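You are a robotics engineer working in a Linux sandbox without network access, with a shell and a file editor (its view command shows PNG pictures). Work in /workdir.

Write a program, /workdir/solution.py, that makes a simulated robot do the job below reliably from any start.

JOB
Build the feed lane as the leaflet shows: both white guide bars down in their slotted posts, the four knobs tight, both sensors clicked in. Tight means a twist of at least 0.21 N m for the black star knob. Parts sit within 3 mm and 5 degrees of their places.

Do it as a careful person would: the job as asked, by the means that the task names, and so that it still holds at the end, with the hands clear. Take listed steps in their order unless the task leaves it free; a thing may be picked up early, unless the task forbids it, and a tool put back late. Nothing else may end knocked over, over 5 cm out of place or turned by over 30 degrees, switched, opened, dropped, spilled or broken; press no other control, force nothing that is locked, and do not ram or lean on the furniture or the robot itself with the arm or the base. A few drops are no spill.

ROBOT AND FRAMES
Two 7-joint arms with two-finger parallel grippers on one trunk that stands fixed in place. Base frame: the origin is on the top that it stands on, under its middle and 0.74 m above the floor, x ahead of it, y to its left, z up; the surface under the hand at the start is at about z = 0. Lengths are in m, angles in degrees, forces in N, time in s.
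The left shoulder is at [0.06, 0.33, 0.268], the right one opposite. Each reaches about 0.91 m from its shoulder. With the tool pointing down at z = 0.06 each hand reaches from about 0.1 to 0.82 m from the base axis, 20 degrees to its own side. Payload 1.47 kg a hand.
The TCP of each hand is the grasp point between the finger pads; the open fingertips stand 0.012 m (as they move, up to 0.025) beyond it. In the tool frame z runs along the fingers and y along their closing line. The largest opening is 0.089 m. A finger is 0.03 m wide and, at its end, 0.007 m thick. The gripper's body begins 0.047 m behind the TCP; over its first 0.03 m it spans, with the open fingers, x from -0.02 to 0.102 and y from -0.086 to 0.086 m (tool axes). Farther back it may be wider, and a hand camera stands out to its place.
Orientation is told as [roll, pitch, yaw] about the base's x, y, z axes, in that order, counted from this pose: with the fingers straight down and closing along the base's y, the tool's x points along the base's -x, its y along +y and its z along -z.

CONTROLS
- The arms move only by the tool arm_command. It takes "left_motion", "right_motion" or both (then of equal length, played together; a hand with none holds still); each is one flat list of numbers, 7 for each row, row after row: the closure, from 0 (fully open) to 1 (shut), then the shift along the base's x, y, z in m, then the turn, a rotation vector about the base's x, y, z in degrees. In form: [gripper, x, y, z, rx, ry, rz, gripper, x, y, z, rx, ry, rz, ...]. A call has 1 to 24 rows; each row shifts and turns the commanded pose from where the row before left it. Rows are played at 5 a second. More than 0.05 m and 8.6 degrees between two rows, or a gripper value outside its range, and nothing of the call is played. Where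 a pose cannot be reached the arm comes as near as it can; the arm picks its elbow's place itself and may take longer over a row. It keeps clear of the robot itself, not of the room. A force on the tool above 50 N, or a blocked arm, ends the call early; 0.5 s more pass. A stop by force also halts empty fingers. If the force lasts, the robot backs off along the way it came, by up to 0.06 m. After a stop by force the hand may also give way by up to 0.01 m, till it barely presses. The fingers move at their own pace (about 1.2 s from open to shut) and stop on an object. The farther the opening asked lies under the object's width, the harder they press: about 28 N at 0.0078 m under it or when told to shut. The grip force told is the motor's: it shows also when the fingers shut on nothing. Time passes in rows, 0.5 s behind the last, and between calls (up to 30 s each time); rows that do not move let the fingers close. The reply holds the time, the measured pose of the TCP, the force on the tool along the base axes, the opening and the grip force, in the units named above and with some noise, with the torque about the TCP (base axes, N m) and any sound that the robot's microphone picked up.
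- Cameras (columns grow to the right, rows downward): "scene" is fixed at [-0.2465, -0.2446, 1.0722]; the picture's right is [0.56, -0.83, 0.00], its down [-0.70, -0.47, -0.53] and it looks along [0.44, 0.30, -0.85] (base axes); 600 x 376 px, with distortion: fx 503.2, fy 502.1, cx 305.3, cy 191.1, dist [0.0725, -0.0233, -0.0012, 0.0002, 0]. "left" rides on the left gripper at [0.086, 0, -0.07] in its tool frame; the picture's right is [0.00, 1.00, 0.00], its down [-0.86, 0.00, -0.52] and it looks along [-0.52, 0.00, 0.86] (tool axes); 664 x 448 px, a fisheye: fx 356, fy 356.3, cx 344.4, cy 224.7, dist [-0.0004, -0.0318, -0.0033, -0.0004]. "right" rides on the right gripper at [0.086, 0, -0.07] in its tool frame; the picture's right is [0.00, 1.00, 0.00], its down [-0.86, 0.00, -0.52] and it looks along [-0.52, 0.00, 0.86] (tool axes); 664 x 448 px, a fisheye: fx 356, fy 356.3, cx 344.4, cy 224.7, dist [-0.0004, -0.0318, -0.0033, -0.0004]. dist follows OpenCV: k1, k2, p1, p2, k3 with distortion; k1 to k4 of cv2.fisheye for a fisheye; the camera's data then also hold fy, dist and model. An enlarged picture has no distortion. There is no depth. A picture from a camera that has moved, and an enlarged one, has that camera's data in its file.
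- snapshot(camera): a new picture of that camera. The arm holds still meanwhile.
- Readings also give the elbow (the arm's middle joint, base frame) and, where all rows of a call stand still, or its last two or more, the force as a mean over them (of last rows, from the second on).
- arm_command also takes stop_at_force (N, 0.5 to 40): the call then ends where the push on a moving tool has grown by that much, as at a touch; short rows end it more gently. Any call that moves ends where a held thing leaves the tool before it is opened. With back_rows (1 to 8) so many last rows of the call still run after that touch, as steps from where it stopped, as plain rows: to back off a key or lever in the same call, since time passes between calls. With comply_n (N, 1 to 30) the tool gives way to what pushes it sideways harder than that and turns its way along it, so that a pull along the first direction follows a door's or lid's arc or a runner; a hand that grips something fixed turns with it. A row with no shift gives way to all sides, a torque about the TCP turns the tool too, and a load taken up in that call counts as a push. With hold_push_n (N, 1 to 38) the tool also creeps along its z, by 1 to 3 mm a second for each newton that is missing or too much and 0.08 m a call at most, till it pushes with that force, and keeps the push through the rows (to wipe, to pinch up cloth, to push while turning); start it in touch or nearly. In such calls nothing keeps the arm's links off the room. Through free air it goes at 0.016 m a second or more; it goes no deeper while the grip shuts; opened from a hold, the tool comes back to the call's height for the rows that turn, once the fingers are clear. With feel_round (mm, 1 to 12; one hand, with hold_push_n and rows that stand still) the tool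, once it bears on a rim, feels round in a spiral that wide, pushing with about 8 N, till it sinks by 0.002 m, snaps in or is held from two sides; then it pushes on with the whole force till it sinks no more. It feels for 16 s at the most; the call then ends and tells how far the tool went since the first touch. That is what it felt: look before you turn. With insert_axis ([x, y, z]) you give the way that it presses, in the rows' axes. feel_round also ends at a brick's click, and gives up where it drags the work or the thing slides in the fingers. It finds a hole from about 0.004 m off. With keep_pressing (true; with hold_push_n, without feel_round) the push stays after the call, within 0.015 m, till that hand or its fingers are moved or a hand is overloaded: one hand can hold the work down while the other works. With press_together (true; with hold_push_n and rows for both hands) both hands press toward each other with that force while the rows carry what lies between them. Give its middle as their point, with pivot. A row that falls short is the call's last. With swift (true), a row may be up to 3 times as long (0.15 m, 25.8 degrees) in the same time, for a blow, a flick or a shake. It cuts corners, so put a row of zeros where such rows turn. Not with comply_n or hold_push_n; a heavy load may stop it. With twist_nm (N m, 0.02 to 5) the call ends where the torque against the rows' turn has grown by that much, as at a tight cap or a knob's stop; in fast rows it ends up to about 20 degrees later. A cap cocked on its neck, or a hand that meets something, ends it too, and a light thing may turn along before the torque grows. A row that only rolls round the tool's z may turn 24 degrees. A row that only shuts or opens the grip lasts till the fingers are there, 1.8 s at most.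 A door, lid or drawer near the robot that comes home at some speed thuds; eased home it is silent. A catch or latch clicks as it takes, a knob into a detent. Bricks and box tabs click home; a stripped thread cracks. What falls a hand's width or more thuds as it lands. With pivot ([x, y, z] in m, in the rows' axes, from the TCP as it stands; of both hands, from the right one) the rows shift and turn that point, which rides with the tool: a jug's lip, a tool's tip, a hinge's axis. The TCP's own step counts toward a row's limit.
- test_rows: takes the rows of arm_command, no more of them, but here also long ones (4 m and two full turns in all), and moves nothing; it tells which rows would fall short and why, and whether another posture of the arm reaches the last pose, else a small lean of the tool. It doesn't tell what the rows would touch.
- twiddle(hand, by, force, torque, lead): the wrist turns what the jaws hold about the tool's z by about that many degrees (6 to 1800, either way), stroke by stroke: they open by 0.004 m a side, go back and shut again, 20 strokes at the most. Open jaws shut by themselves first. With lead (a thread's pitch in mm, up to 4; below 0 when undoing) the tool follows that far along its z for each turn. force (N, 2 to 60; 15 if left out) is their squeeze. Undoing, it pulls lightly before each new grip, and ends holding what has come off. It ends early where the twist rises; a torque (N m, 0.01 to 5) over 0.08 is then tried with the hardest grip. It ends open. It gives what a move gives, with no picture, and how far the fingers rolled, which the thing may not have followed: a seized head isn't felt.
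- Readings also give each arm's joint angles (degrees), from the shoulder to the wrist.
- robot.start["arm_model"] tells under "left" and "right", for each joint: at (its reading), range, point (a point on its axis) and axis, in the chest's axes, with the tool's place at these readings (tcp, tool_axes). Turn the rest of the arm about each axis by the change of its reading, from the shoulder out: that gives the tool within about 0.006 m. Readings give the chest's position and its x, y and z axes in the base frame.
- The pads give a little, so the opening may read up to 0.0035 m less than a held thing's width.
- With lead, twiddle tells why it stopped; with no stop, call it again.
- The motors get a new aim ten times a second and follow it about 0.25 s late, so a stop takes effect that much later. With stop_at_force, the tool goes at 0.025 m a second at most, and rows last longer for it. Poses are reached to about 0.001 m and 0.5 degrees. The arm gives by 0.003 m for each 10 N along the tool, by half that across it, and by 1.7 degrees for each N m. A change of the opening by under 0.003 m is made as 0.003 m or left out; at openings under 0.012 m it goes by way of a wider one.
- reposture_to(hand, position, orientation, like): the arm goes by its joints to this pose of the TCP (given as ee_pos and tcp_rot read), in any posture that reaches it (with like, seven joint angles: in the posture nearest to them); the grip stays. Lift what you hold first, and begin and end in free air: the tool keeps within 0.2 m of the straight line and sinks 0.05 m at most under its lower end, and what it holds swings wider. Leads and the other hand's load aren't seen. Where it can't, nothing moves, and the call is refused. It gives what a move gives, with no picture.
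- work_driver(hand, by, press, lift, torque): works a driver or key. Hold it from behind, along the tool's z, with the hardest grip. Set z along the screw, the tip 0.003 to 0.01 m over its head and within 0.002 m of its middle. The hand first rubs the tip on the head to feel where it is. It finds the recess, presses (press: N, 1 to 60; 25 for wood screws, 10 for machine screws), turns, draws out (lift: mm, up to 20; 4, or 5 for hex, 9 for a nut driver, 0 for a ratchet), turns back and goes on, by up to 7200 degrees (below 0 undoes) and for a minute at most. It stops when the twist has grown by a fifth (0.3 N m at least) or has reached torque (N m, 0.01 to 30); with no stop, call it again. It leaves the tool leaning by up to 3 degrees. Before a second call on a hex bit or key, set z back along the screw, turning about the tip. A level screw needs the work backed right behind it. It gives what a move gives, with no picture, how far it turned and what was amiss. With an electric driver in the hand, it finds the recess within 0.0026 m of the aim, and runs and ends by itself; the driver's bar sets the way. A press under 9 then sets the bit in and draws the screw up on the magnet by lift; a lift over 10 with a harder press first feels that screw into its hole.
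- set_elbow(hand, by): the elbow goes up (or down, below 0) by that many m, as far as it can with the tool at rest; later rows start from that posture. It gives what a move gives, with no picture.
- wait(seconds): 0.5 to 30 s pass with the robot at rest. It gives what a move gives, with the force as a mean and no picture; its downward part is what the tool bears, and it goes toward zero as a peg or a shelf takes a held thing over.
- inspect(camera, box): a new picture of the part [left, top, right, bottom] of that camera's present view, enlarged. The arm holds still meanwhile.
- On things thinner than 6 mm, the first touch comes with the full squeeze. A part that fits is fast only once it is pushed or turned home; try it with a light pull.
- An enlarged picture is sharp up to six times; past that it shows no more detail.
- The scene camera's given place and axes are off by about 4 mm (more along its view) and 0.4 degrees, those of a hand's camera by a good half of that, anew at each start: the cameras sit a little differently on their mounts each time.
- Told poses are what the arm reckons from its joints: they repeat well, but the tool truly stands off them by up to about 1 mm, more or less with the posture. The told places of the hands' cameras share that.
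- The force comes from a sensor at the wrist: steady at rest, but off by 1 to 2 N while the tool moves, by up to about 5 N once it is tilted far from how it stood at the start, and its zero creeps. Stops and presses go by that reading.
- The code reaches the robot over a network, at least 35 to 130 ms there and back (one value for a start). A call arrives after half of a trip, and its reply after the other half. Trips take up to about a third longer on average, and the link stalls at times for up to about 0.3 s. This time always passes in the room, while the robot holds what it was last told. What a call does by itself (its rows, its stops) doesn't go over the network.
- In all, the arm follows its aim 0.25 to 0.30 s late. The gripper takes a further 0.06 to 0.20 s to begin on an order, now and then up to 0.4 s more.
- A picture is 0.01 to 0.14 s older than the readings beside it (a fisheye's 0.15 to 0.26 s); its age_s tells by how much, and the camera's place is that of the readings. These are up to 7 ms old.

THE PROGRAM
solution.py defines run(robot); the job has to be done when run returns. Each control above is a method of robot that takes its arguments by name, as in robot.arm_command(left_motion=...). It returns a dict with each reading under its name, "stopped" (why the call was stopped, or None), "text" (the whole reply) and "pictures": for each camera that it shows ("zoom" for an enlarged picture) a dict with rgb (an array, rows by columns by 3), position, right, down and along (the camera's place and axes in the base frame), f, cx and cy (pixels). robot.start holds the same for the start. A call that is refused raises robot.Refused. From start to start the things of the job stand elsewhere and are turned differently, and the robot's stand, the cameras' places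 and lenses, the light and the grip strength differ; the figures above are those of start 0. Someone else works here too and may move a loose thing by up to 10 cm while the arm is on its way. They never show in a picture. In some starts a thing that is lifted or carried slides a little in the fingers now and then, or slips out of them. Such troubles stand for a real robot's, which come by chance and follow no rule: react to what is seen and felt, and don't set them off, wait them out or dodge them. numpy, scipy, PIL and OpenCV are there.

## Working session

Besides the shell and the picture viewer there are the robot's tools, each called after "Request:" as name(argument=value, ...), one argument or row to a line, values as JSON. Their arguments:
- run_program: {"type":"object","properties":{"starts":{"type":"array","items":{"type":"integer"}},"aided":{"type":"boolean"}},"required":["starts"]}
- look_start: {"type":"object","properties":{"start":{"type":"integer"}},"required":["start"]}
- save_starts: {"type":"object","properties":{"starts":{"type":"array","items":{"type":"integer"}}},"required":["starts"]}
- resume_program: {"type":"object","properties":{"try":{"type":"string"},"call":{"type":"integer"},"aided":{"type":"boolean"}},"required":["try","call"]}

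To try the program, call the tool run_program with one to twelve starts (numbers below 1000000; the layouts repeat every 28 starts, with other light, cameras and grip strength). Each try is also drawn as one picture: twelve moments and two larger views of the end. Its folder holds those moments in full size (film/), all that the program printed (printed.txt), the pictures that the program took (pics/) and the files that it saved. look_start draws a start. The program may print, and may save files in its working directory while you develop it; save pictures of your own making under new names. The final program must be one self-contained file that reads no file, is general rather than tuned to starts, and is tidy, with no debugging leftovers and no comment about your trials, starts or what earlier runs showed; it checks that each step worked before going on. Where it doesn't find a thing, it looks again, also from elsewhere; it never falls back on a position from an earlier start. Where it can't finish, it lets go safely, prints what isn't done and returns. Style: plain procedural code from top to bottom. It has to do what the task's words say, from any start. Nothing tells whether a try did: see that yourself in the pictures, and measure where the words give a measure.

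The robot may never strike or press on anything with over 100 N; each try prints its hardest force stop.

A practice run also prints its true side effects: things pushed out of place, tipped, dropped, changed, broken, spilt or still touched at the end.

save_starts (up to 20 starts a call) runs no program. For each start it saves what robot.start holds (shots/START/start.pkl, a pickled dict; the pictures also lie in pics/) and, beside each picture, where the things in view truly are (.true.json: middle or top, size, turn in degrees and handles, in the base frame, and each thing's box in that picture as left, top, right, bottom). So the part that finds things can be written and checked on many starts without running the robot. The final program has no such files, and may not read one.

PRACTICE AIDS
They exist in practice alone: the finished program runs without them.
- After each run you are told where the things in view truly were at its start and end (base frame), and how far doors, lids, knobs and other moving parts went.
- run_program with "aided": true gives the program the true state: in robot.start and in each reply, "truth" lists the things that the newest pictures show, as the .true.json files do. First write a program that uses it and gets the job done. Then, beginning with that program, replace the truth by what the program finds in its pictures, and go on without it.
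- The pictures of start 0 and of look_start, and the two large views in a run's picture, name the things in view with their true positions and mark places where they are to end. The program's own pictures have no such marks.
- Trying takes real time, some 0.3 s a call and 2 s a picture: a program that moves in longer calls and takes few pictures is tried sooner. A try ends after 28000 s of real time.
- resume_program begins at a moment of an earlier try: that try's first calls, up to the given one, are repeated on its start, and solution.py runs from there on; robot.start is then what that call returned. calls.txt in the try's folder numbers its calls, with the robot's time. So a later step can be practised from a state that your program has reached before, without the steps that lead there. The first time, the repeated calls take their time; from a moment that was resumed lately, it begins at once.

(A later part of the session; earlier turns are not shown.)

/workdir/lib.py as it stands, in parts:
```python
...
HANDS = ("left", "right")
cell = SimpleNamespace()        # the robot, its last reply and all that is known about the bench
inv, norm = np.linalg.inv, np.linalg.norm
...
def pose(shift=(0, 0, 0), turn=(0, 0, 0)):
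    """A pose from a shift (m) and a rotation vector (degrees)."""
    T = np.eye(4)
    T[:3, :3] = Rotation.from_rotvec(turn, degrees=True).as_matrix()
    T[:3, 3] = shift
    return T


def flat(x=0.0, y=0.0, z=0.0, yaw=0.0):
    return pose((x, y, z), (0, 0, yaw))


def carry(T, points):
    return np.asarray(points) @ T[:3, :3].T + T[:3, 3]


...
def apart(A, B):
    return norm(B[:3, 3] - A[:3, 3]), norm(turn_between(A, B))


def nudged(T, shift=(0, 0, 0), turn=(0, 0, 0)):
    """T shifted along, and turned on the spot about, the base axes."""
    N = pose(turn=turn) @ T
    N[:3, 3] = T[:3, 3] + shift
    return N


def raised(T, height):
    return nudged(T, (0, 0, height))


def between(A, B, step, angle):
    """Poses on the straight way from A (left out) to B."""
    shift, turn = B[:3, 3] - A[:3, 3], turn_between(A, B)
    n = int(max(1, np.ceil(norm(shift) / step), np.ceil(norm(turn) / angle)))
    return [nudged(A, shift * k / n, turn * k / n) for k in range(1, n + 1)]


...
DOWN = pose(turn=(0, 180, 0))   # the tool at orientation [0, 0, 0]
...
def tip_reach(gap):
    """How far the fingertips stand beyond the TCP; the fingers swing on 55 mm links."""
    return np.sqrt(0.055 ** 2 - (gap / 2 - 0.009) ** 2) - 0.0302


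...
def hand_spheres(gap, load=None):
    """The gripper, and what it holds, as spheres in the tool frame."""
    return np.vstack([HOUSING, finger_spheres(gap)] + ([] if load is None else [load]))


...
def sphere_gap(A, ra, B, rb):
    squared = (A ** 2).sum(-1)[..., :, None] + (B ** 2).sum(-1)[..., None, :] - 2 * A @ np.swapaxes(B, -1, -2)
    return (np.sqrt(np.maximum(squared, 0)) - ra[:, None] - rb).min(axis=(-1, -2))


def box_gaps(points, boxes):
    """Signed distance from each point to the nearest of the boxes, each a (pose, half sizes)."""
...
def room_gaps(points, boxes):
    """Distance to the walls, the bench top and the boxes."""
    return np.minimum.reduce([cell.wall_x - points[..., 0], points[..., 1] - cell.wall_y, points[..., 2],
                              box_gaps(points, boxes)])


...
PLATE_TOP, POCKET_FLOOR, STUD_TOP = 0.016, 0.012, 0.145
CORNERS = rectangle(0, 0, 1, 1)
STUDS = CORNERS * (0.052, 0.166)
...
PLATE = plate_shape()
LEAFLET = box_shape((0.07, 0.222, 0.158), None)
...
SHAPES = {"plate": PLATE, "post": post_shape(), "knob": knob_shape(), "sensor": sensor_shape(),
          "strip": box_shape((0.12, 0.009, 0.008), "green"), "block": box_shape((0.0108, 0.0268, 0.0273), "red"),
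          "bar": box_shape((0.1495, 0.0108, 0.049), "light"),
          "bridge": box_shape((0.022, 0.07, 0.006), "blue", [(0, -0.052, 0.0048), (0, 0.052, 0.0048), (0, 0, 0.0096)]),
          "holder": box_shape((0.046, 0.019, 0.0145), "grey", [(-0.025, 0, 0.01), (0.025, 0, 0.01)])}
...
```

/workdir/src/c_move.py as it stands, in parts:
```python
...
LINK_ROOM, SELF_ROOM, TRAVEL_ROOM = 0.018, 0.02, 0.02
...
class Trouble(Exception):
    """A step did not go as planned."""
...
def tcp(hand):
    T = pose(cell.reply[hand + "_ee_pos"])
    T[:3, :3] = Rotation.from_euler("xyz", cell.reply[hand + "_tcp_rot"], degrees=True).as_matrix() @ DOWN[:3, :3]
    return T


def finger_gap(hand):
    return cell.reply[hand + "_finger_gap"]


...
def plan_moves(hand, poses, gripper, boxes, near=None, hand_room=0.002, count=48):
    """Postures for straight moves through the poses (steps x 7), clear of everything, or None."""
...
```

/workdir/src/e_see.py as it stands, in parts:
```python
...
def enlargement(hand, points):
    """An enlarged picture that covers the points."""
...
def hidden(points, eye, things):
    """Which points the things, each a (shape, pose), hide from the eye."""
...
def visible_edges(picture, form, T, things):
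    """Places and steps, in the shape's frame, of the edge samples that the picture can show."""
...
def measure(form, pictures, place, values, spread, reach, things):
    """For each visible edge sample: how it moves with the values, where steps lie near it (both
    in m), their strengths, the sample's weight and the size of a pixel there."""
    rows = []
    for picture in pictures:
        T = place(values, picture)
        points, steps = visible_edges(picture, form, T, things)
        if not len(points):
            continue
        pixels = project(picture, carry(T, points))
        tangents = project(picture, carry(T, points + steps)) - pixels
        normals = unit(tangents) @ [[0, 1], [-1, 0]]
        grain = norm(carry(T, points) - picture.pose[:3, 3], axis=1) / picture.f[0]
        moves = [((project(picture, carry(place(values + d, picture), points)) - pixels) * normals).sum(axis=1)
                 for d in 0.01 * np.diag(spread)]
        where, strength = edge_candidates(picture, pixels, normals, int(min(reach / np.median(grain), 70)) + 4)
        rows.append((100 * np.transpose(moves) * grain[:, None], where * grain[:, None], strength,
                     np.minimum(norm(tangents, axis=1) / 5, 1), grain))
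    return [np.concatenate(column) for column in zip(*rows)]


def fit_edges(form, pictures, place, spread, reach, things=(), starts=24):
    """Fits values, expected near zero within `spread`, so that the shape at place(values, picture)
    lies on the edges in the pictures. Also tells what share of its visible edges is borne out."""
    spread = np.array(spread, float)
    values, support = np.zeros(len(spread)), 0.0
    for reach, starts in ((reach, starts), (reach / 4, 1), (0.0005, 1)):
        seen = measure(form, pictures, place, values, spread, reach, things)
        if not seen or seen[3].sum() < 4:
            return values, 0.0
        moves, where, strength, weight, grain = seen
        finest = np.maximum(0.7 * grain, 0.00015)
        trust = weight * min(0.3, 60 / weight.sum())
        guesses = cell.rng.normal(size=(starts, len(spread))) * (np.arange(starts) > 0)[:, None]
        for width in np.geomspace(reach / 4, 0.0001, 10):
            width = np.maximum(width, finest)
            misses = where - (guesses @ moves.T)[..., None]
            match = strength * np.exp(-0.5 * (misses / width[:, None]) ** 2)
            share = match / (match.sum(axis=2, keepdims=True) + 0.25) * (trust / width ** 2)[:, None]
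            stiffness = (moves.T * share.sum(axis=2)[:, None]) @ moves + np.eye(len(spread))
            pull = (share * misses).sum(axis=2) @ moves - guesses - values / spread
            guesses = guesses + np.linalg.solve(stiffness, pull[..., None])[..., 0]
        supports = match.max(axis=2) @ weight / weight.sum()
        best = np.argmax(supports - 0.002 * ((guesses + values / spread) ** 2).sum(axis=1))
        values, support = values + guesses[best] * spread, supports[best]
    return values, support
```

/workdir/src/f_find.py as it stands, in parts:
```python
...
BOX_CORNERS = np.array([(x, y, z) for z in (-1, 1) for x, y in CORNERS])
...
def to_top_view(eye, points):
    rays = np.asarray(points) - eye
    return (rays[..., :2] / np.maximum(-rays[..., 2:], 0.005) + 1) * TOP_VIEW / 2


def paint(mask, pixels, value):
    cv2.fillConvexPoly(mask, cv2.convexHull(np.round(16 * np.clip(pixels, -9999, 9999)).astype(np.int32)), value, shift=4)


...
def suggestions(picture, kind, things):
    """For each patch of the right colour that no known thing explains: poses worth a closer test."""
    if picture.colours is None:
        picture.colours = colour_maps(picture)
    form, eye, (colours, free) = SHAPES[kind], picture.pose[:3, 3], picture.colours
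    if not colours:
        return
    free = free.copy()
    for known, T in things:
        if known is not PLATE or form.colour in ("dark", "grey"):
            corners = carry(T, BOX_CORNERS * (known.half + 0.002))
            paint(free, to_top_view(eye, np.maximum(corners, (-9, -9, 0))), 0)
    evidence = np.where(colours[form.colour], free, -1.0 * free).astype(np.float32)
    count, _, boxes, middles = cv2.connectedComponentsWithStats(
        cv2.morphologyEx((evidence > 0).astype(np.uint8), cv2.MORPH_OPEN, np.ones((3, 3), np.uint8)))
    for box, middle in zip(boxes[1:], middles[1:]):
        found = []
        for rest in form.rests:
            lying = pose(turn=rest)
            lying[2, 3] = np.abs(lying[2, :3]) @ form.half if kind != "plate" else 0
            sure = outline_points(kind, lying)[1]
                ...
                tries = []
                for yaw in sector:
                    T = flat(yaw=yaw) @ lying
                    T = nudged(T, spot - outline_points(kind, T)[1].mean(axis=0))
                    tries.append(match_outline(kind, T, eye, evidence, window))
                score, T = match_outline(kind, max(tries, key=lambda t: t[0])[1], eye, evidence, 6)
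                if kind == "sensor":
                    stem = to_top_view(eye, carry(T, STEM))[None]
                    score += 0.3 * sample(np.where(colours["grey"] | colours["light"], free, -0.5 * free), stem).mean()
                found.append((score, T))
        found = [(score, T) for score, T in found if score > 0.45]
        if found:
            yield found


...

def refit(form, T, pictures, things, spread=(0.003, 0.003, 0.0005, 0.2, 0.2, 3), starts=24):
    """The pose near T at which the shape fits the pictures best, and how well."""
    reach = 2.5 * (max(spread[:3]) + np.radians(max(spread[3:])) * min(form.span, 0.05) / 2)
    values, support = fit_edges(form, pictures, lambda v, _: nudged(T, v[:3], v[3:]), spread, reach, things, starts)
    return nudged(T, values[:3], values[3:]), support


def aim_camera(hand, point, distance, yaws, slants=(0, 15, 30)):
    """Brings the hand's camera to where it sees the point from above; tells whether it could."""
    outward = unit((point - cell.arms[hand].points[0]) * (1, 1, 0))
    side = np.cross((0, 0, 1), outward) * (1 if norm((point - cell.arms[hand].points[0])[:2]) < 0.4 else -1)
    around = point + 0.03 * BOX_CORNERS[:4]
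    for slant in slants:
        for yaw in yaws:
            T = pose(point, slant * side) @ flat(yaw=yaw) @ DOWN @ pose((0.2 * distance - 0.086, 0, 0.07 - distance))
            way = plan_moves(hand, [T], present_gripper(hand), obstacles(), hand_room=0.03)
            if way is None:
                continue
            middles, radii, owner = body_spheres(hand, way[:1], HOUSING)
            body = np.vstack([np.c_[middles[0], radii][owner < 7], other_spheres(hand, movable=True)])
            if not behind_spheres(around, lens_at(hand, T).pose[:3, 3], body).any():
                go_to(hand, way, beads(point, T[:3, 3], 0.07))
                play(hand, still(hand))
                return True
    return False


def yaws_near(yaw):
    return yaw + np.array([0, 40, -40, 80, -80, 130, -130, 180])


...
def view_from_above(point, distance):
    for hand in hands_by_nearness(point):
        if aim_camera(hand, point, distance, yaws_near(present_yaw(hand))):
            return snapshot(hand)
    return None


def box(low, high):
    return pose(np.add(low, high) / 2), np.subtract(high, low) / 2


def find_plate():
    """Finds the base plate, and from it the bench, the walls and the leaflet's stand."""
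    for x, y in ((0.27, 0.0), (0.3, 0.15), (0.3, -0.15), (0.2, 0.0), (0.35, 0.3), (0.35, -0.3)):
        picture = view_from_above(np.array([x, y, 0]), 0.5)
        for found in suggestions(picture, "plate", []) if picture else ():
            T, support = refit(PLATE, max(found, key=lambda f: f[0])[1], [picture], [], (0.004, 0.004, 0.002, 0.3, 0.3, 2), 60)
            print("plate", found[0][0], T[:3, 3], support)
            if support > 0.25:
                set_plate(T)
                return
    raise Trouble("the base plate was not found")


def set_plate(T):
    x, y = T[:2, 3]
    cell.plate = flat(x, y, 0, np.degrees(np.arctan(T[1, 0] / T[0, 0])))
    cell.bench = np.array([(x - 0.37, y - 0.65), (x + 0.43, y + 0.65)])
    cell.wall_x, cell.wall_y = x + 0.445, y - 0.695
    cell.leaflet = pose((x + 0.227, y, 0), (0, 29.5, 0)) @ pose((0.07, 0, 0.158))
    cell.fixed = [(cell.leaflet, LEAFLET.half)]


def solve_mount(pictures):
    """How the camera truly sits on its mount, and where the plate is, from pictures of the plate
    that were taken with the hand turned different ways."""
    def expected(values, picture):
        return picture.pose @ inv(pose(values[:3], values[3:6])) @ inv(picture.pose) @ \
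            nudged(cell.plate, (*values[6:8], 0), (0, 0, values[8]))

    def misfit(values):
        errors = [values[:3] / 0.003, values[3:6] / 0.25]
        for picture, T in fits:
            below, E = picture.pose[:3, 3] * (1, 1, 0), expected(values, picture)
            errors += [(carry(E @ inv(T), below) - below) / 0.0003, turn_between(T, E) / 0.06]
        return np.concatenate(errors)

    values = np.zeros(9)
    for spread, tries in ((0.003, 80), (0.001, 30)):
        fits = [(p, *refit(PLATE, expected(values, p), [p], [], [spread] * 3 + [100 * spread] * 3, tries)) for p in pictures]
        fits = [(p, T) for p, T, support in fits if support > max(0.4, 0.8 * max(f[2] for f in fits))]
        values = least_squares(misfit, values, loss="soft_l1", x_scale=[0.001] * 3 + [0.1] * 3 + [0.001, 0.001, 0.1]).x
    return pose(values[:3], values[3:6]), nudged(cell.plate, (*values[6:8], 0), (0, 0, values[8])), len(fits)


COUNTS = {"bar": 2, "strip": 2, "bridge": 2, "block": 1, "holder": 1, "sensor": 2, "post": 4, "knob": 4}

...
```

View /workdir/pics/m1.png

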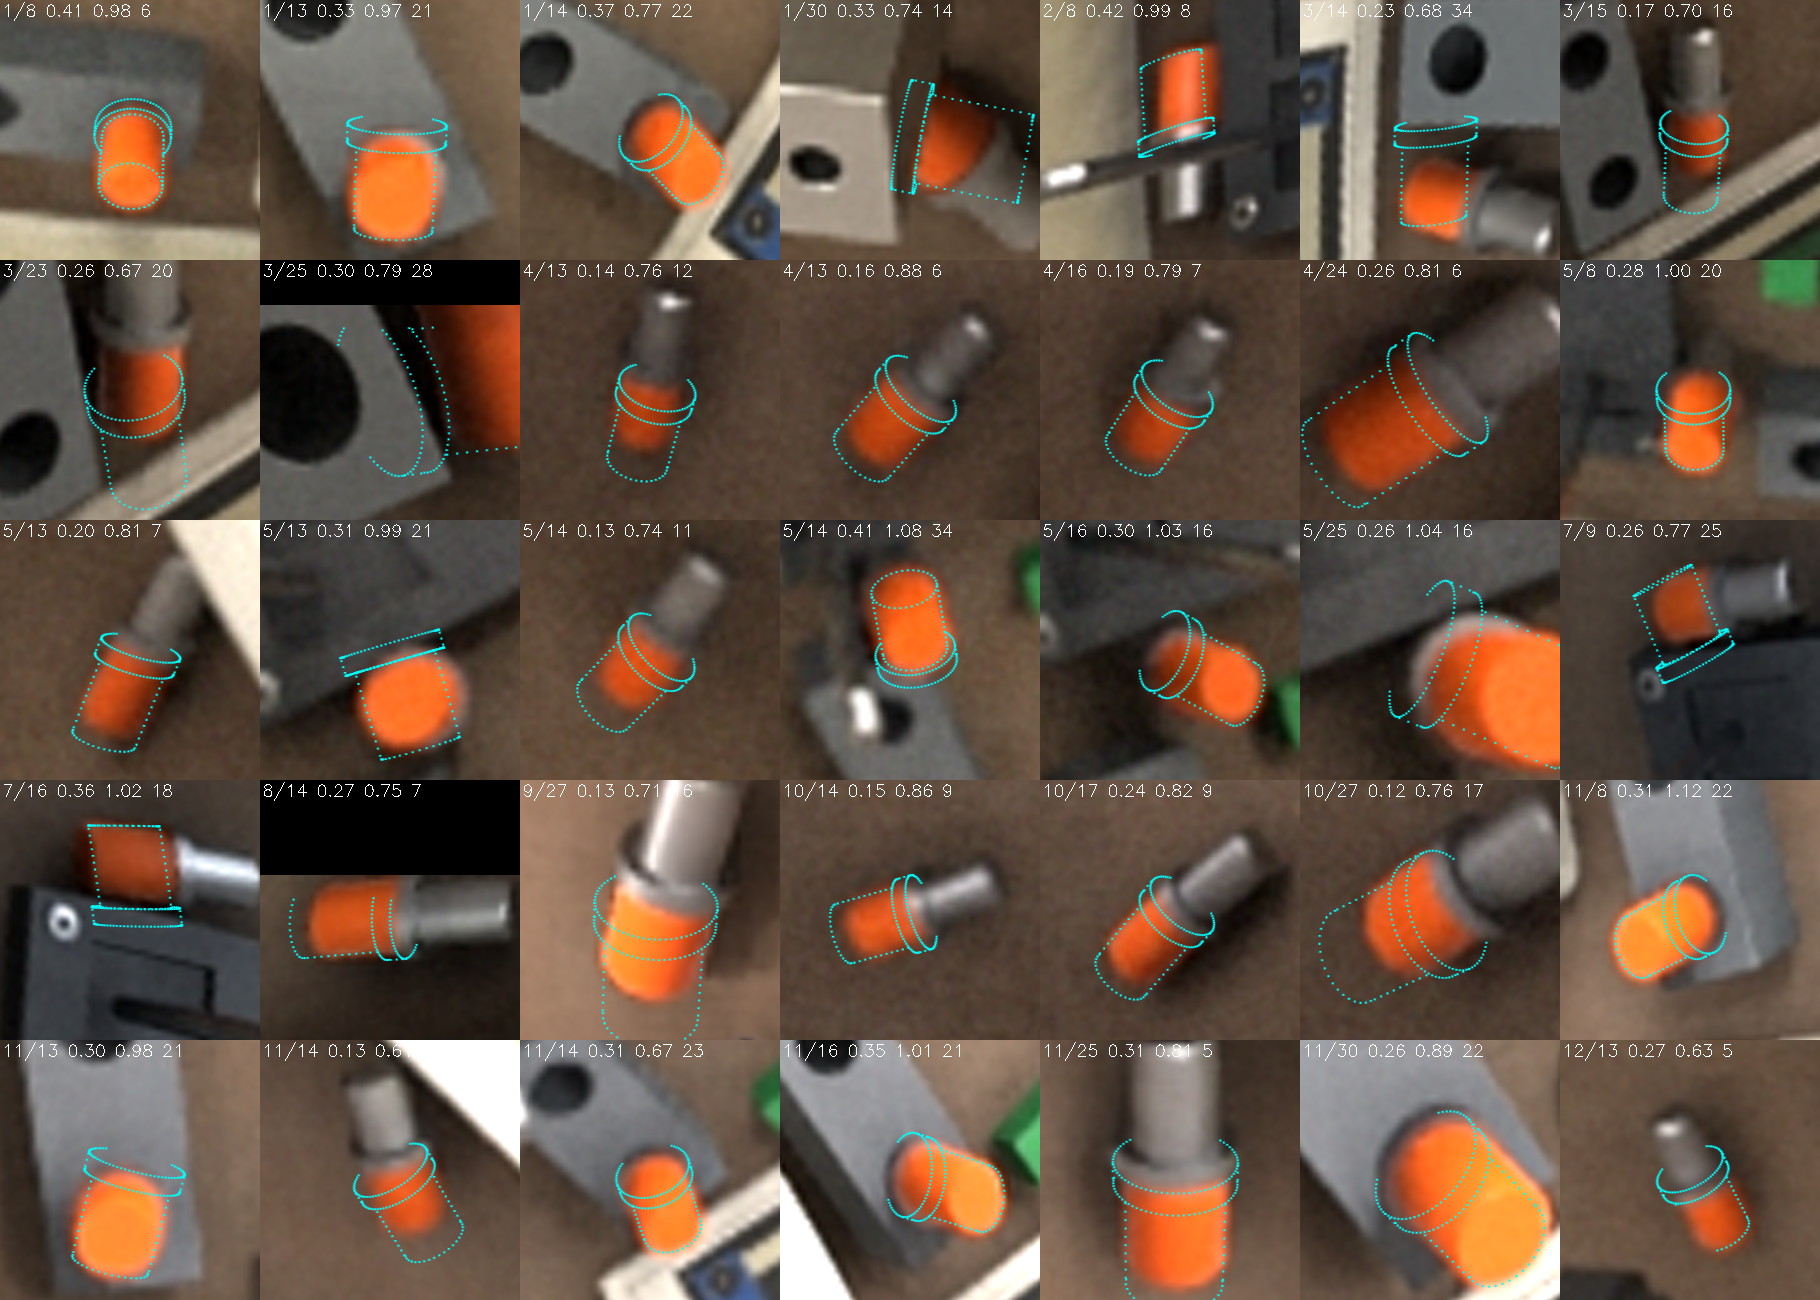

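View /workdir/pics/o1.png

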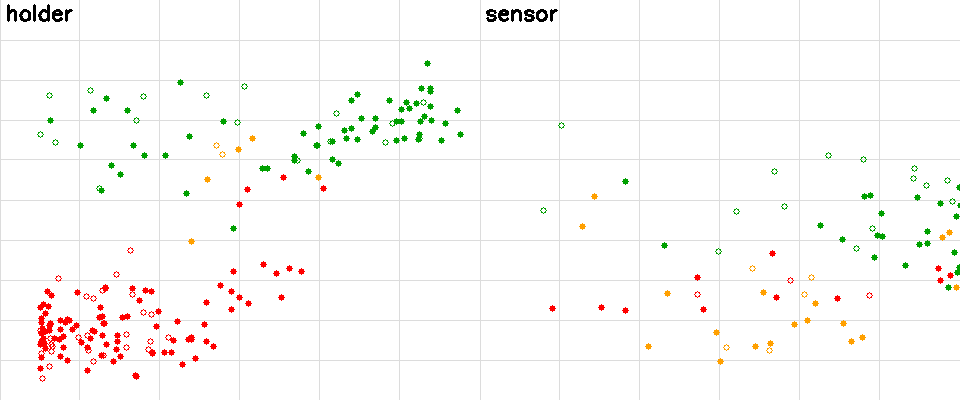

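```bash
cd /workdir && python3 - <<'EOF'
s=open('src/e_see.py').read()
s=s.replace('''    lies on the edges in the pictures. Also tells what share of its visible edges is borne out."""''','''    lies on the edges in the pictures. Also tells what share of its visible edges is borne out
    (edges that alone fix a value count more) and how doubtful each value remains."""''')
s=s.replace('''            return values, 0.0
''','''            return values, 0.0, spread
''')
s=s.replace('''        supports = match.max(axis=2) @ weight / weight.sum()
''','''        full = (moves.T * trust / finest ** 2) @ moves + np.eye(len(spread))
        leverage = weight * ((moves @ inv(full)) * moves).sum(axis=1) / finest ** 2
        supports = match.max(axis=2) @ (weight / weight.sum() + leverage / leverage.sum()) / 2
''')
s=s.replace('''    return values, support
''','''    return values, support, spread * np.sqrt(np.diag(inv(stiffness[best])))
''')
open('src/e_see.py','w').write(s)

s=open('src/f_find.py').read()
a=s.index('def refit('); b=s.index('def aim_camera')
s=s[:a]+'''def refit(form, T, pictures, things, spread=(0.003, 0.003, 0.0005, 0.2, 0.2, 3), starts=24, frame=None):
    """The pose near T at which the shape fits the pictures best. The spread of the shifts and turns
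    counts along the axes of `frame`; if there is none, along the base's axes through T."""
    frame = pose(T[:3, 3]) if frame is None else frame
    reach = 2.5 * (max(spread[:3]) + np.radians(max(spread[3:])) * min(form.span, 0.05) / 2)
    local = inv(frame) @ T
    values, support, doubt = fit_edges(form, pictures, lambda v: frame @ pose(v[:3], v[3:]) @ local,
                                       spread, reach, things, starts)
    return SimpleNamespace(pose=frame @ pose(values[:3], values[3:]) @ local, support=support, doubt=doubt)


'''+s[b:]
s=s.replace('''            T, support = refit(PLATE, max(found, key=lambda f: f[0])[1], [picture], [], (0.004, 0.004, 0.002, 0.3, 0.3, 2), 60)
            print("plate", found[0][0], T[:3, 3], support)
            if support > 0.25:
                set_plate(T)
''','''            fit = refit(PLATE, max(found, key=lambda f: f[0])[1], [picture], [], (0.004, 0.004, 0.002, 0.3, 0.3, 2), 60)
            if fit.support > 0.25:
                set_plate(fit.pose)
''')
s=s.replace('''        fits = [(p, *refit(PLATE, expected(values, p), [p], [], [spread] * 3 + [100 * spread] * 3, tries)) for p in pictures]
        fits = [(p, T) for p, T, support in fits if support > max(0.4, 0.8 * max(f[2] for f in fits))]
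''','''        fits = [refit(PLATE, expected(values, p), [p], [], [spread] * 3 + [100 * spread] * 3, tries) for p in pictures]
        fits = [(p, fit.pose) for p, fit in zip(pictures, fits) if fit.support > max(0.4, 0.8 * max(f.support for f in fits))]
''')
s=s.replace('''    cell.fixed = [(cell.leaflet, LEAFLET.half)]
''','''    cell.fixed = [(cell.leaflet, LEAFLET.half), (raised(cell.plate, PLATE_TOP / 2), PLATE.half * (1, 1, 0.5))]
    cell.fixed += [(cell.plate @ pose((*c, STUD_TOP / 2)), np.array([0.004, 0.004, STUD_TOP / 2])) for c in STUDS]
''')
s=s[:s.index('COUNTS = {')].rstrip()+'\n'
s=s.replace('''    free = free.copy()
    for known, T in things:
        if known is not PLATE or form.colour in ("dark", "grey"):
            corners = carry(T, BOX_CORNERS * (known.half + 0.002))
            paint(free, to_top_view(eye, np.maximum(corners, (-9, -9, 0))), 0)
''','''    free, bare = free.copy(), free.copy()
    for known, T in things:
        outline = to_top_view(eye, np.maximum(carry(T, BOX_CORNERS * (known.half + 0.002)), (-9, -9, 0)))
        paint(bare, outline, 0)
        if form.colour in ("dark", "grey") or known.colour not in ("dark", "grey"):
            paint(free, outline, 0)
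''')
s=s.replace('''np.where(colours["grey"] | colours["light"], free, -0.5 * free), stem).mean()''','''np.where(colours["grey"] | colours["light"], bare, -0.5 * bare), stem).mean()''')
s=s.replace('''present_gripper(hand), obstacles(), hand_room=0.03)''','''present_gripper(hand), travel_boxes(), hand_room=0.02)''')
open('src/f_find.py','w').write(s)

s=open('src/e_see.py').read()
s=s.replace('''place(values, picture)
        points''','''place(values)
        points''').replace('place(values + d, picture)','place(values + d)').replace('so that the shape at place(values, picture)','so that the shape at place(values)')
open('src/e_see.py','w').write(s)
s=open('src/c_move.py').read()
s=s.replace('obstacles()','travel_boxes()')
open('src/c_move.py','w').write(s)
EOF
cat > src/g_parts.py <<'EOF'


# ------------------------------------------------------------------ keeping track of the parts

COUNTS = {"bar": 2, "strip": 2, "bridge": 2, "block": 1, "holder": 1, "post": 4, "sensor": 2, "knob": 4}
# The least colour score and edge support at which a thing counts as seen.
BELIEF = {"bar": (0.55, 0.55), "strip": (0.6, 0.55), "bridge": (0.5, 0.5), "block": (0.5, 0.45),
          "holder": (0.5, 0.55), "post": (0.5, 0.38), "sensor": (0.65, 0.1), "knob": (0.72, 0.25)}
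LAYER = 0.16        # nothing on the bench but the leaflet is higher


def held_by(part):
    return next((hand for hand in HANDS if cell.held[hand] is part), None)


def place_of(part):
    return tcp(held_by(part)) @ part.grip if held_by(part) else part.pose


def known_things(*without):
    return [(PLATE, cell.plate), (LEAFLET, cell.leaflet)] + \
        [(SHAPES[part.kind], place_of(part)) for part in cell.parts if not any(part is w for w in without)]


def obstacles(without=None):
    return cell.fixed + [(part.pose, SHAPES[part.kind].half) for part in cell.parts
                         if part is not without and not held_by(part)]


def travel_boxes():
    return [cell.fixed[0], box((-0.3, -2, 0), (1, 2, LAYER))]


def filling(kind):
    """Spheres that fill a thing, in its own frame."""
    half = SHAPES[kind].half
    radius = half.min()
    steps = [np.linspace(radius - h, h - radius, int(np.ceil((h - radius) / radius)) + 1) for h in half]
    points = np.stack(np.meshgrid(*steps), axis=-1).reshape(-1, 3)
    return np.c_[points, np.full(len(points), radius)]


def load_spheres(kind, grip):
    spheres = filling(kind)
    return np.c_[carry(grip, spheres[:, :3]), spheres[:, 3]]


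def present_gripper(hand):
    part = cell.held[hand]
    return hand_spheres(finger_gap(hand), load_spheres(part.kind, part.grip) if part else None)


def room_for(kind, T, boxes):
    """The gap between a thing at pose T and the nearest of the boxes."""
    spheres = filling(kind)
    return (box_gaps(carry(T, spheres[:, :3]), boxes) - spheres[:, 3]).min()


def loose(kind=None):
    return [part for part in cell.parts if part.seat is None and not held_by(part) and kind in (None, part.kind)]


def forget(part):
    cell.parts = [p for p in cell.parts if p is not part]


def share_in_view(picture, part):
    """How much of what faces the camera the picture shows of a part."""
    form = SHAPES[part.kind]
    facing = ~hidden(carry(part.pose, form.edges[:, :3]), picture.pose[:3, 3], [(form, part.pose)]) | (form.edges[:, 6] != 0)
    return len(visible_edges(picture, form, part.pose, known_things(part))[0]) / facing.sum()


def rest_spread(kind, slack):
    """How far a resting thing's pose may be from the expected one."""
    return slack, slack, 0.0005, 0.2, 0.2, 1 + 30 * slack / SHAPES[kind].span


def candidates(picture, kind, closer=None):
    """The things of one kind that the picture shows and that are not known yet."""
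    form, things = SHAPES[kind], known_things()
    slack = 0.002 + 0.003 * picture.pose[2, 3]
    for found in suggestions(picture, kind, things):
        best, fits = max(score for score, _ in found), []
        for score, T in found:
            if score > max(best - 0.3 if kind == "sensor" else best - 0.2, BELIEF[kind][0]):
                fit = refit(form, seated_in_holder(kind, T, picture), [closer or picture], things, rest_spread(kind, slack), 12)
                fit.score = score
                boxes = [(p.pose, SHAPES[p.kind].half) for p in loose() if (kind, p.kind) != ("sensor", "holder")]
                if fit.support > BELIEF[kind][1] and max(fit.doubt[:2]) < 0.0012 and \
                        room_for(kind, fit.pose, boxes + cell.fixed) > -0.004:
                    fits.append(fit)
        if fits:
            yield max(fits, key=lambda fit: fit.support + 0.5 * fit.score)


def seated_in_holder(kind, T, picture):
    """A sensor that stands in the holder is higher than on the bench, so nearer to the camera."""
    for holder in loose("holder") if kind == "sensor" and T[2, 2] > 0.9 else ():
        if room_for(kind, T, [(holder.pose, SHAPES["holder"].half)]) < -0.013:
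            toward = picture.pose[:3, 3] - carry(T, (0, 0, 0.02))
            return nudged(T, toward / toward[2] * 0.005)
    return T


def notice(picture, closer=None):
    """Checks the loose things that the picture should show, and adds those that are new."""
    for part in loose():
        distance = norm(part.pose[:3, 3] - picture.pose[:3, 3])
        if part.sure and distance < 0.55 and share_in_view(picture, part) > 0.7:
            fit = refit(SHAPES[part.kind], part.pose, [picture], known_things(part), rest_spread(part.kind, 0.002), 8)
            if fit.support < 0.6 * BELIEF[part.kind][1] + 0.05:
                log("gone", part.kind, part.pose[:3, 3], fit.support)  # dbg
                forget(part)
    for kind in COUNTS:
        for fit in candidates(picture, kind):
            log("new", kind, fit.pose[:3, 3], fit.score, fit.support)  # dbg
            cell.parts.append(SimpleNamespace(kind=kind, pose=fit.pose, seat=None, sure=kind != "sensor"))


def make_sure(part):
    """Looks straight down on a sensor, whose way of lying a far view does not tell."""
    cap = carry(part.pose, (0, 0, 0.012))
    picture = view_from_above(cap, 0.3)
    forget(part)
    if picture:
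        closer = enlargement(picture.hand, cap + 0.05 * BOX_CORNERS[:4] * (1, 1, 0))
        for fit in candidates(picture, part.kind, closer):
            if norm(carry(fit.pose, (0, 0, 0.012)) - cap) < 0.05:
                log("sure", fit.pose[:3, 3], fit.pose[:3, 2], fit.score, fit.support)  # dbg
                cell.parts.append(SimpleNamespace(kind=part.kind, pose=fit.pose, seat=None, sure=True))
        notice(picture)


def missing():
    return [kind for kind, count in COUNTS.items() if sum(part.kind == kind for part in cell.parts) < count]


def survey(wanted):
    """Looks over the bench, then again from other places, until all things of the wanted kinds are known."""
    first = [(0.18, 0.15), (0.25, 0.42), (0.05, 0.42), (-0.12, 0.42), (-0.12, 0.15),
             (-0.12, -0.15), (0.18, -0.15), (0.25, -0.42), (0.05, -0.42), (-0.12, -0.42)]
    further = [(x, side * y) for side in (1, -1) for y in (0.0, 0.28, 0.55) for x in (0.3, 0.12, -0.03, -0.2)]
    for x, y, distance in [(*p, 0.48) for p in first] + [(*p, 0.34) for p in further]:
        for part in loose():
            if not part.sure and part.kind in wanted and not set(missing()) & set(wanted):
                make_sure(part)
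        if not set(missing()) & set(wanted):
            return
        picture = view_from_above(carry(cell.plate, (x, y, 0)), distance)
        if picture:
            notice(picture)


def calibrate():
    """Finds how each hand's camera sits on its mount by looking at the plate from several sides."""
    for hand, side in zip(HANDS, (1, -1)):
        pictures = []
        for y, yaw in ((0.13, -70), (0.13, 70), (0.0, 0), (-0.13, 0)):
            point = carry(cell.plate, (0, side * y, PLATE_TOP))
            if aim_camera(hand, point, 0.33, yaws_near(yaw)[:5]):
                around = np.vstack([BOX_CORNERS[:4] * (0.085, 0.08, 0), BOX_CORNERS[4:] * (0.055, 0.04, 0.13)])
                pictures.append(enlargement(hand, point + around))
        cell.mount[hand], plate, used = solve_mount(pictures)
        log("mount", hand, cell.mount[hand][:3, 3] * 1000, plate[:3, 3], used)  # dbg
        if used < 2:
            raise Trouble(f"the {hand} camera could not be calibrated")
        set_plate(plate)
EOF
cat > src/h_plan.py <<'EOF'


# ------------------------------------------------------------------ planning grasps

CLEAR_HEIGHT = LAYER + 0.03
# For each kind: the turns about its z at which the fingers close on it, its width there,
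# and where the fingertips go (along the tool's x, and up) when they come from above.
GRIPS = {"strip": ((0, 180), 0.018, (0.04, -0.002)), "block": ((90, 270), 0.0216, (0, 0.013)),
         "post": ((0, 180), 0.034, (0, 0.022)), "bar": ((0, 180), 0.0216, (0, 0.013)),
         "bridge": ((90, 270), 0.044, (0, -0.004)), "knob": (range(0, 360, 60), 0.029, (0, -0.004)),
         "sensor": (range(0, 360, 30), 0.021, (0, 0.005))}
SYMMETRIES = {"post": (0,), "knob": range(0, 360, 30), "sensor": range(0, 360, 30)}


def seats(kind):
    """Where the parts of a kind belong, in the plate's frame."""
    middle = POCKET_FLOOR + SHAPES[kind].half[2]
    post_top = POCKET_FLOOR + 2 * SHAPES["post"].half[2]
    bridge_top = post_top + 2 * SHAPES["bridge"].half[2]
    return {"strip": [flat(x, 0, middle, 90) for x in (-0.02, 0.02)],
            "block": [flat(0, -0.165, middle, 90)],
            "post": [flat(x, y, middle, -90 * np.sign(y)) for x, y in CORNERS * (0.052, 0.159)],
            "bar": [flat(x, 0, PLATE_TOP + SHAPES["bar"].half[2], 90) for x in (0.052, -0.052)],
            "bridge": [flat(0, y, (post_top + bridge_top) / 2, 90) for y in (-0.166, 0.166)],
            "knob": [flat(x, y, bridge_top + SHAPES["knob"].half[2]) for x, y in STUDS],
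            "sensor": [flat(0, y, bridge_top + 0.003) for y in (-0.166, 0.166)]}[kind]


def grasps(kind):
    """Ways to hold a thing: the tool's pose in its frame, tilted about the closing line or not."""
    turns, width, (along, height) = GRIPS[kind]
    reach, found = tip_reach(width), []
    for turn in turns:
        for tilt in (0, 15, -15, 30, -30, 45, -45, 60, -60):
            # The lower corner of the pads stays as high as their tip is in the upright grasp.
            lift = 0.0135 * abs(np.sin(np.radians(tilt)))
            tips = (-along - 0.006 * np.sin(np.radians(tilt)), 0, height + lift)
            if kind == "sensor" and tilt:
                tips = (0, 0, 0.0118)
            tool = flat(yaw=turn) @ pose(tips, (0, tilt, 0)) @ DOWN @ pose((0, 0, -reach))
            found.append(SimpleNamespace(tool=tool, width=width, tilt=abs(tilt)))
    return found


def slant_of(T):
    return np.degrees(np.arccos(np.clip(-T[2, 2], -1, 1)))


def backed(T, distance):
    return T @ pose((0, 0, -distance))


def lowest(T, spheres):
    return (carry(T, spheres[:, :3])[:, 2] - spheres[:, 3]).min()


def hand_room(poses, gripper, boxes):
    """The least gap between the hand on its way through the poses and anything else."""
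    steps = [poses[0]] + [T for A, B in zip(poses, poses[1:]) for T in between(A, B, 0.01, 5)]
    middles = np.array([carry(T, gripper[:, :3]) for T in steps])
    mast = sphere_gap(middles, gripper[:, 3], cell.mast[:, :3], cell.mast[:, 3]).min() - SELF_ROOM
    return min((room_gaps(middles, boxes + [(pose(), np.zeros(3))]) - gripper[:, 3] + 0.01 * (middles[..., 2] < 0.03) *
                (middles[..., 2] - gripper[:, 3] > 0.0012) * (box_gaps(middles, boxes) > middles[..., 2] + 0.01)).min(), mast)


def strain(hand, T):
    """Grows as a pose comes too near to the shoulder or to the end of the arm's reach."""
    distance = norm(carry(T, (0, 0, -0.247)) - cell.arms[hand].points[0])
    return np.inf if distance > 0.72 else 30 * max(distance - 0.58, 0.25 - distance, 0) + distance


def pick_move(part, grasp, T=None):
    """How the hand comes to a part (at pose T, if given) and leaves with it; None if it has no room."""
    tool = (part.pose if T is None else T) @ grasp.tool
    if slant_of(tool) > 62:
        return None
    load = load_spheres(part.kind, inv(grasp.tool))
    boxes = obstacles(part)
    for spare in (0.018, 0.012, 0.008):
        gripper = hand_spheres(grasp.width + spare)
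        start = backed(tool, (CLEAR_HEIGHT - lowest(tool, gripper)) / -tool[2, 2])
        room = hand_room([start, tool], gripper, boxes)
        if room > (0.0015 if spare < 0.01 else 0.004):
            end = nudged(backed(tool, (CLEAR_HEIGHT - lowest(tool, load) - 0.01) / -tool[2, 2]), (0, 0, 0.01))
            return SimpleNamespace(poses=[start, tool, raised(tool, 0.01), end], gap=grasp.width + spare, boxes=boxes,
                                   cost=slant_of(tool) / 15 - 200 * min(room, 0.012) - 50 * spare)
    return None


def place_move(part, grasp, T):
    """How the hand sets a part down at pose T and leaves it; None if it has no room."""
    tool = T @ grasp.tool
    if slant_of(tool) > 62:
        return None
    gripper, boxes = hand_spheres(grasp.width + 0.008), obstacles(part)
    start = raised(tool, CLEAR_HEIGHT - min(lowest(tool, load_spheres(part.kind, inv(grasp.tool))), lowest(tool, gripper)))
    away = backed(tool, 0.04)
    poses = [start, tool, away, raised(away, max(CLEAR_HEIGHT - lowest(away, gripper), 0.01))]
    room = hand_room(poses, gripper, boxes)
    if room < 0.001:
        return None
    return SimpleNamespace(poses=poses, gap=grasp.width + 0.008, boxes=boxes, goal=T,
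                           cost=slant_of(tool) / 15 - 100 * min(room, 0.012))


def postures_of(hand, move, near=None):
    return plan_moves(hand, move.poses, hand_spheres(move.gap), move.boxes, near, hand_room=0.0005)


def turned_copies(kind, T):
    return [T @ flat(yaw=turn) for turn in SYMMETRIES.get(kind, (0, 180))]


def plan_transfer(part, goals, final, T=None, tries=30):
    """A hand, a grasp and the moves that bring a part (from pose T, if given) to one of the goals."""
    options = []
    for grasp in grasps(part.kind):
        pick = None if final and grasp.tilt > FINAL_TILT.get(part.kind, 15) else pick_move(part, grasp, T)
        for place in (place_move(part, grasp, goal) for goal in goals) if pick else ():
            for hand in HANDS if place else ():
                cost = pick.cost + place.cost + strain(hand, pick.poses[1]) + strain(hand, place.poses[1]) + \
                    apart(pick.poses[1], place.poses[1])[1] / 200
                if np.isfinite(cost):
                    options.append((cost, hand, grasp, pick, place))
    failed = set()
    for _, hand, grasp, pick, place in sorted(options, key=lambda option: option[0]):
        if (hand, id(pick)) in failed or len(failed) > tries:
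            continue
        way = postures_of(hand, pick)
        if way is None or postures_of(hand, place, way[-1]) is None:
            failed.add((hand, id(pick if way is None else place)))
            continue
        return SimpleNamespace(hand=hand, grasp=grasp, way=way, goals=goals)
    return None


FINAL_TILT = {"knob": 0, "sensor": 60}


def free_spots(part, target):
    """Upright poses on free bench, those on the way from the part to the target first."""
    form, boxes, spots = SHAPES[part.kind], obstacles(part), []
    for x in np.arange(0.13, 0.6, 0.03):
        for y in cell.plate[1, 3] + np.arange(-0.54, 0.55, 0.03):
            for yaw in (0, 90) if form.half[0] < 0.1 else (90,):
                T = flat(x, y, form.half[2], yaw)
                room = room_for(part.kind, T, boxes)
                if room > 0.02 and x < cell.wall_x - 0.1:
                    spots.append((abs(y - (target[1] + part.pose[1, 3]) / 4) + 0.3 * abs(x - 0.3) - 6 * min(room, 0.05), T))
    spots = [T for _, T in sorted(spots, key=lambda spot: spot[0])]
    chosen = []
    for T in spots:
        if all(norm(T[:3, 3] - C[:3, 3]) > 0.07 or apart(T, C)[1] > 45 and norm(T[:3, 3] - C[:3, 3]) < 0.001 for C in chosen):
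            chosen.append(T)
    return chosen[:16]


def plan_relay(part, goals):
    """A transfer to a spot on the bench from which the part can then go to one of the goals."""
    for spot in free_spots(part, goals[0][:3, 3]):
        plan = plan_transfer(part, turned_copies(part.kind, spot) + [spot @ flat(yaw=180)], False, tries=8)
        if plan and plan_transfer(part, goals, True, spot, tries=8):
            return plan
    return None
EOF
```

```text
(no output)
```

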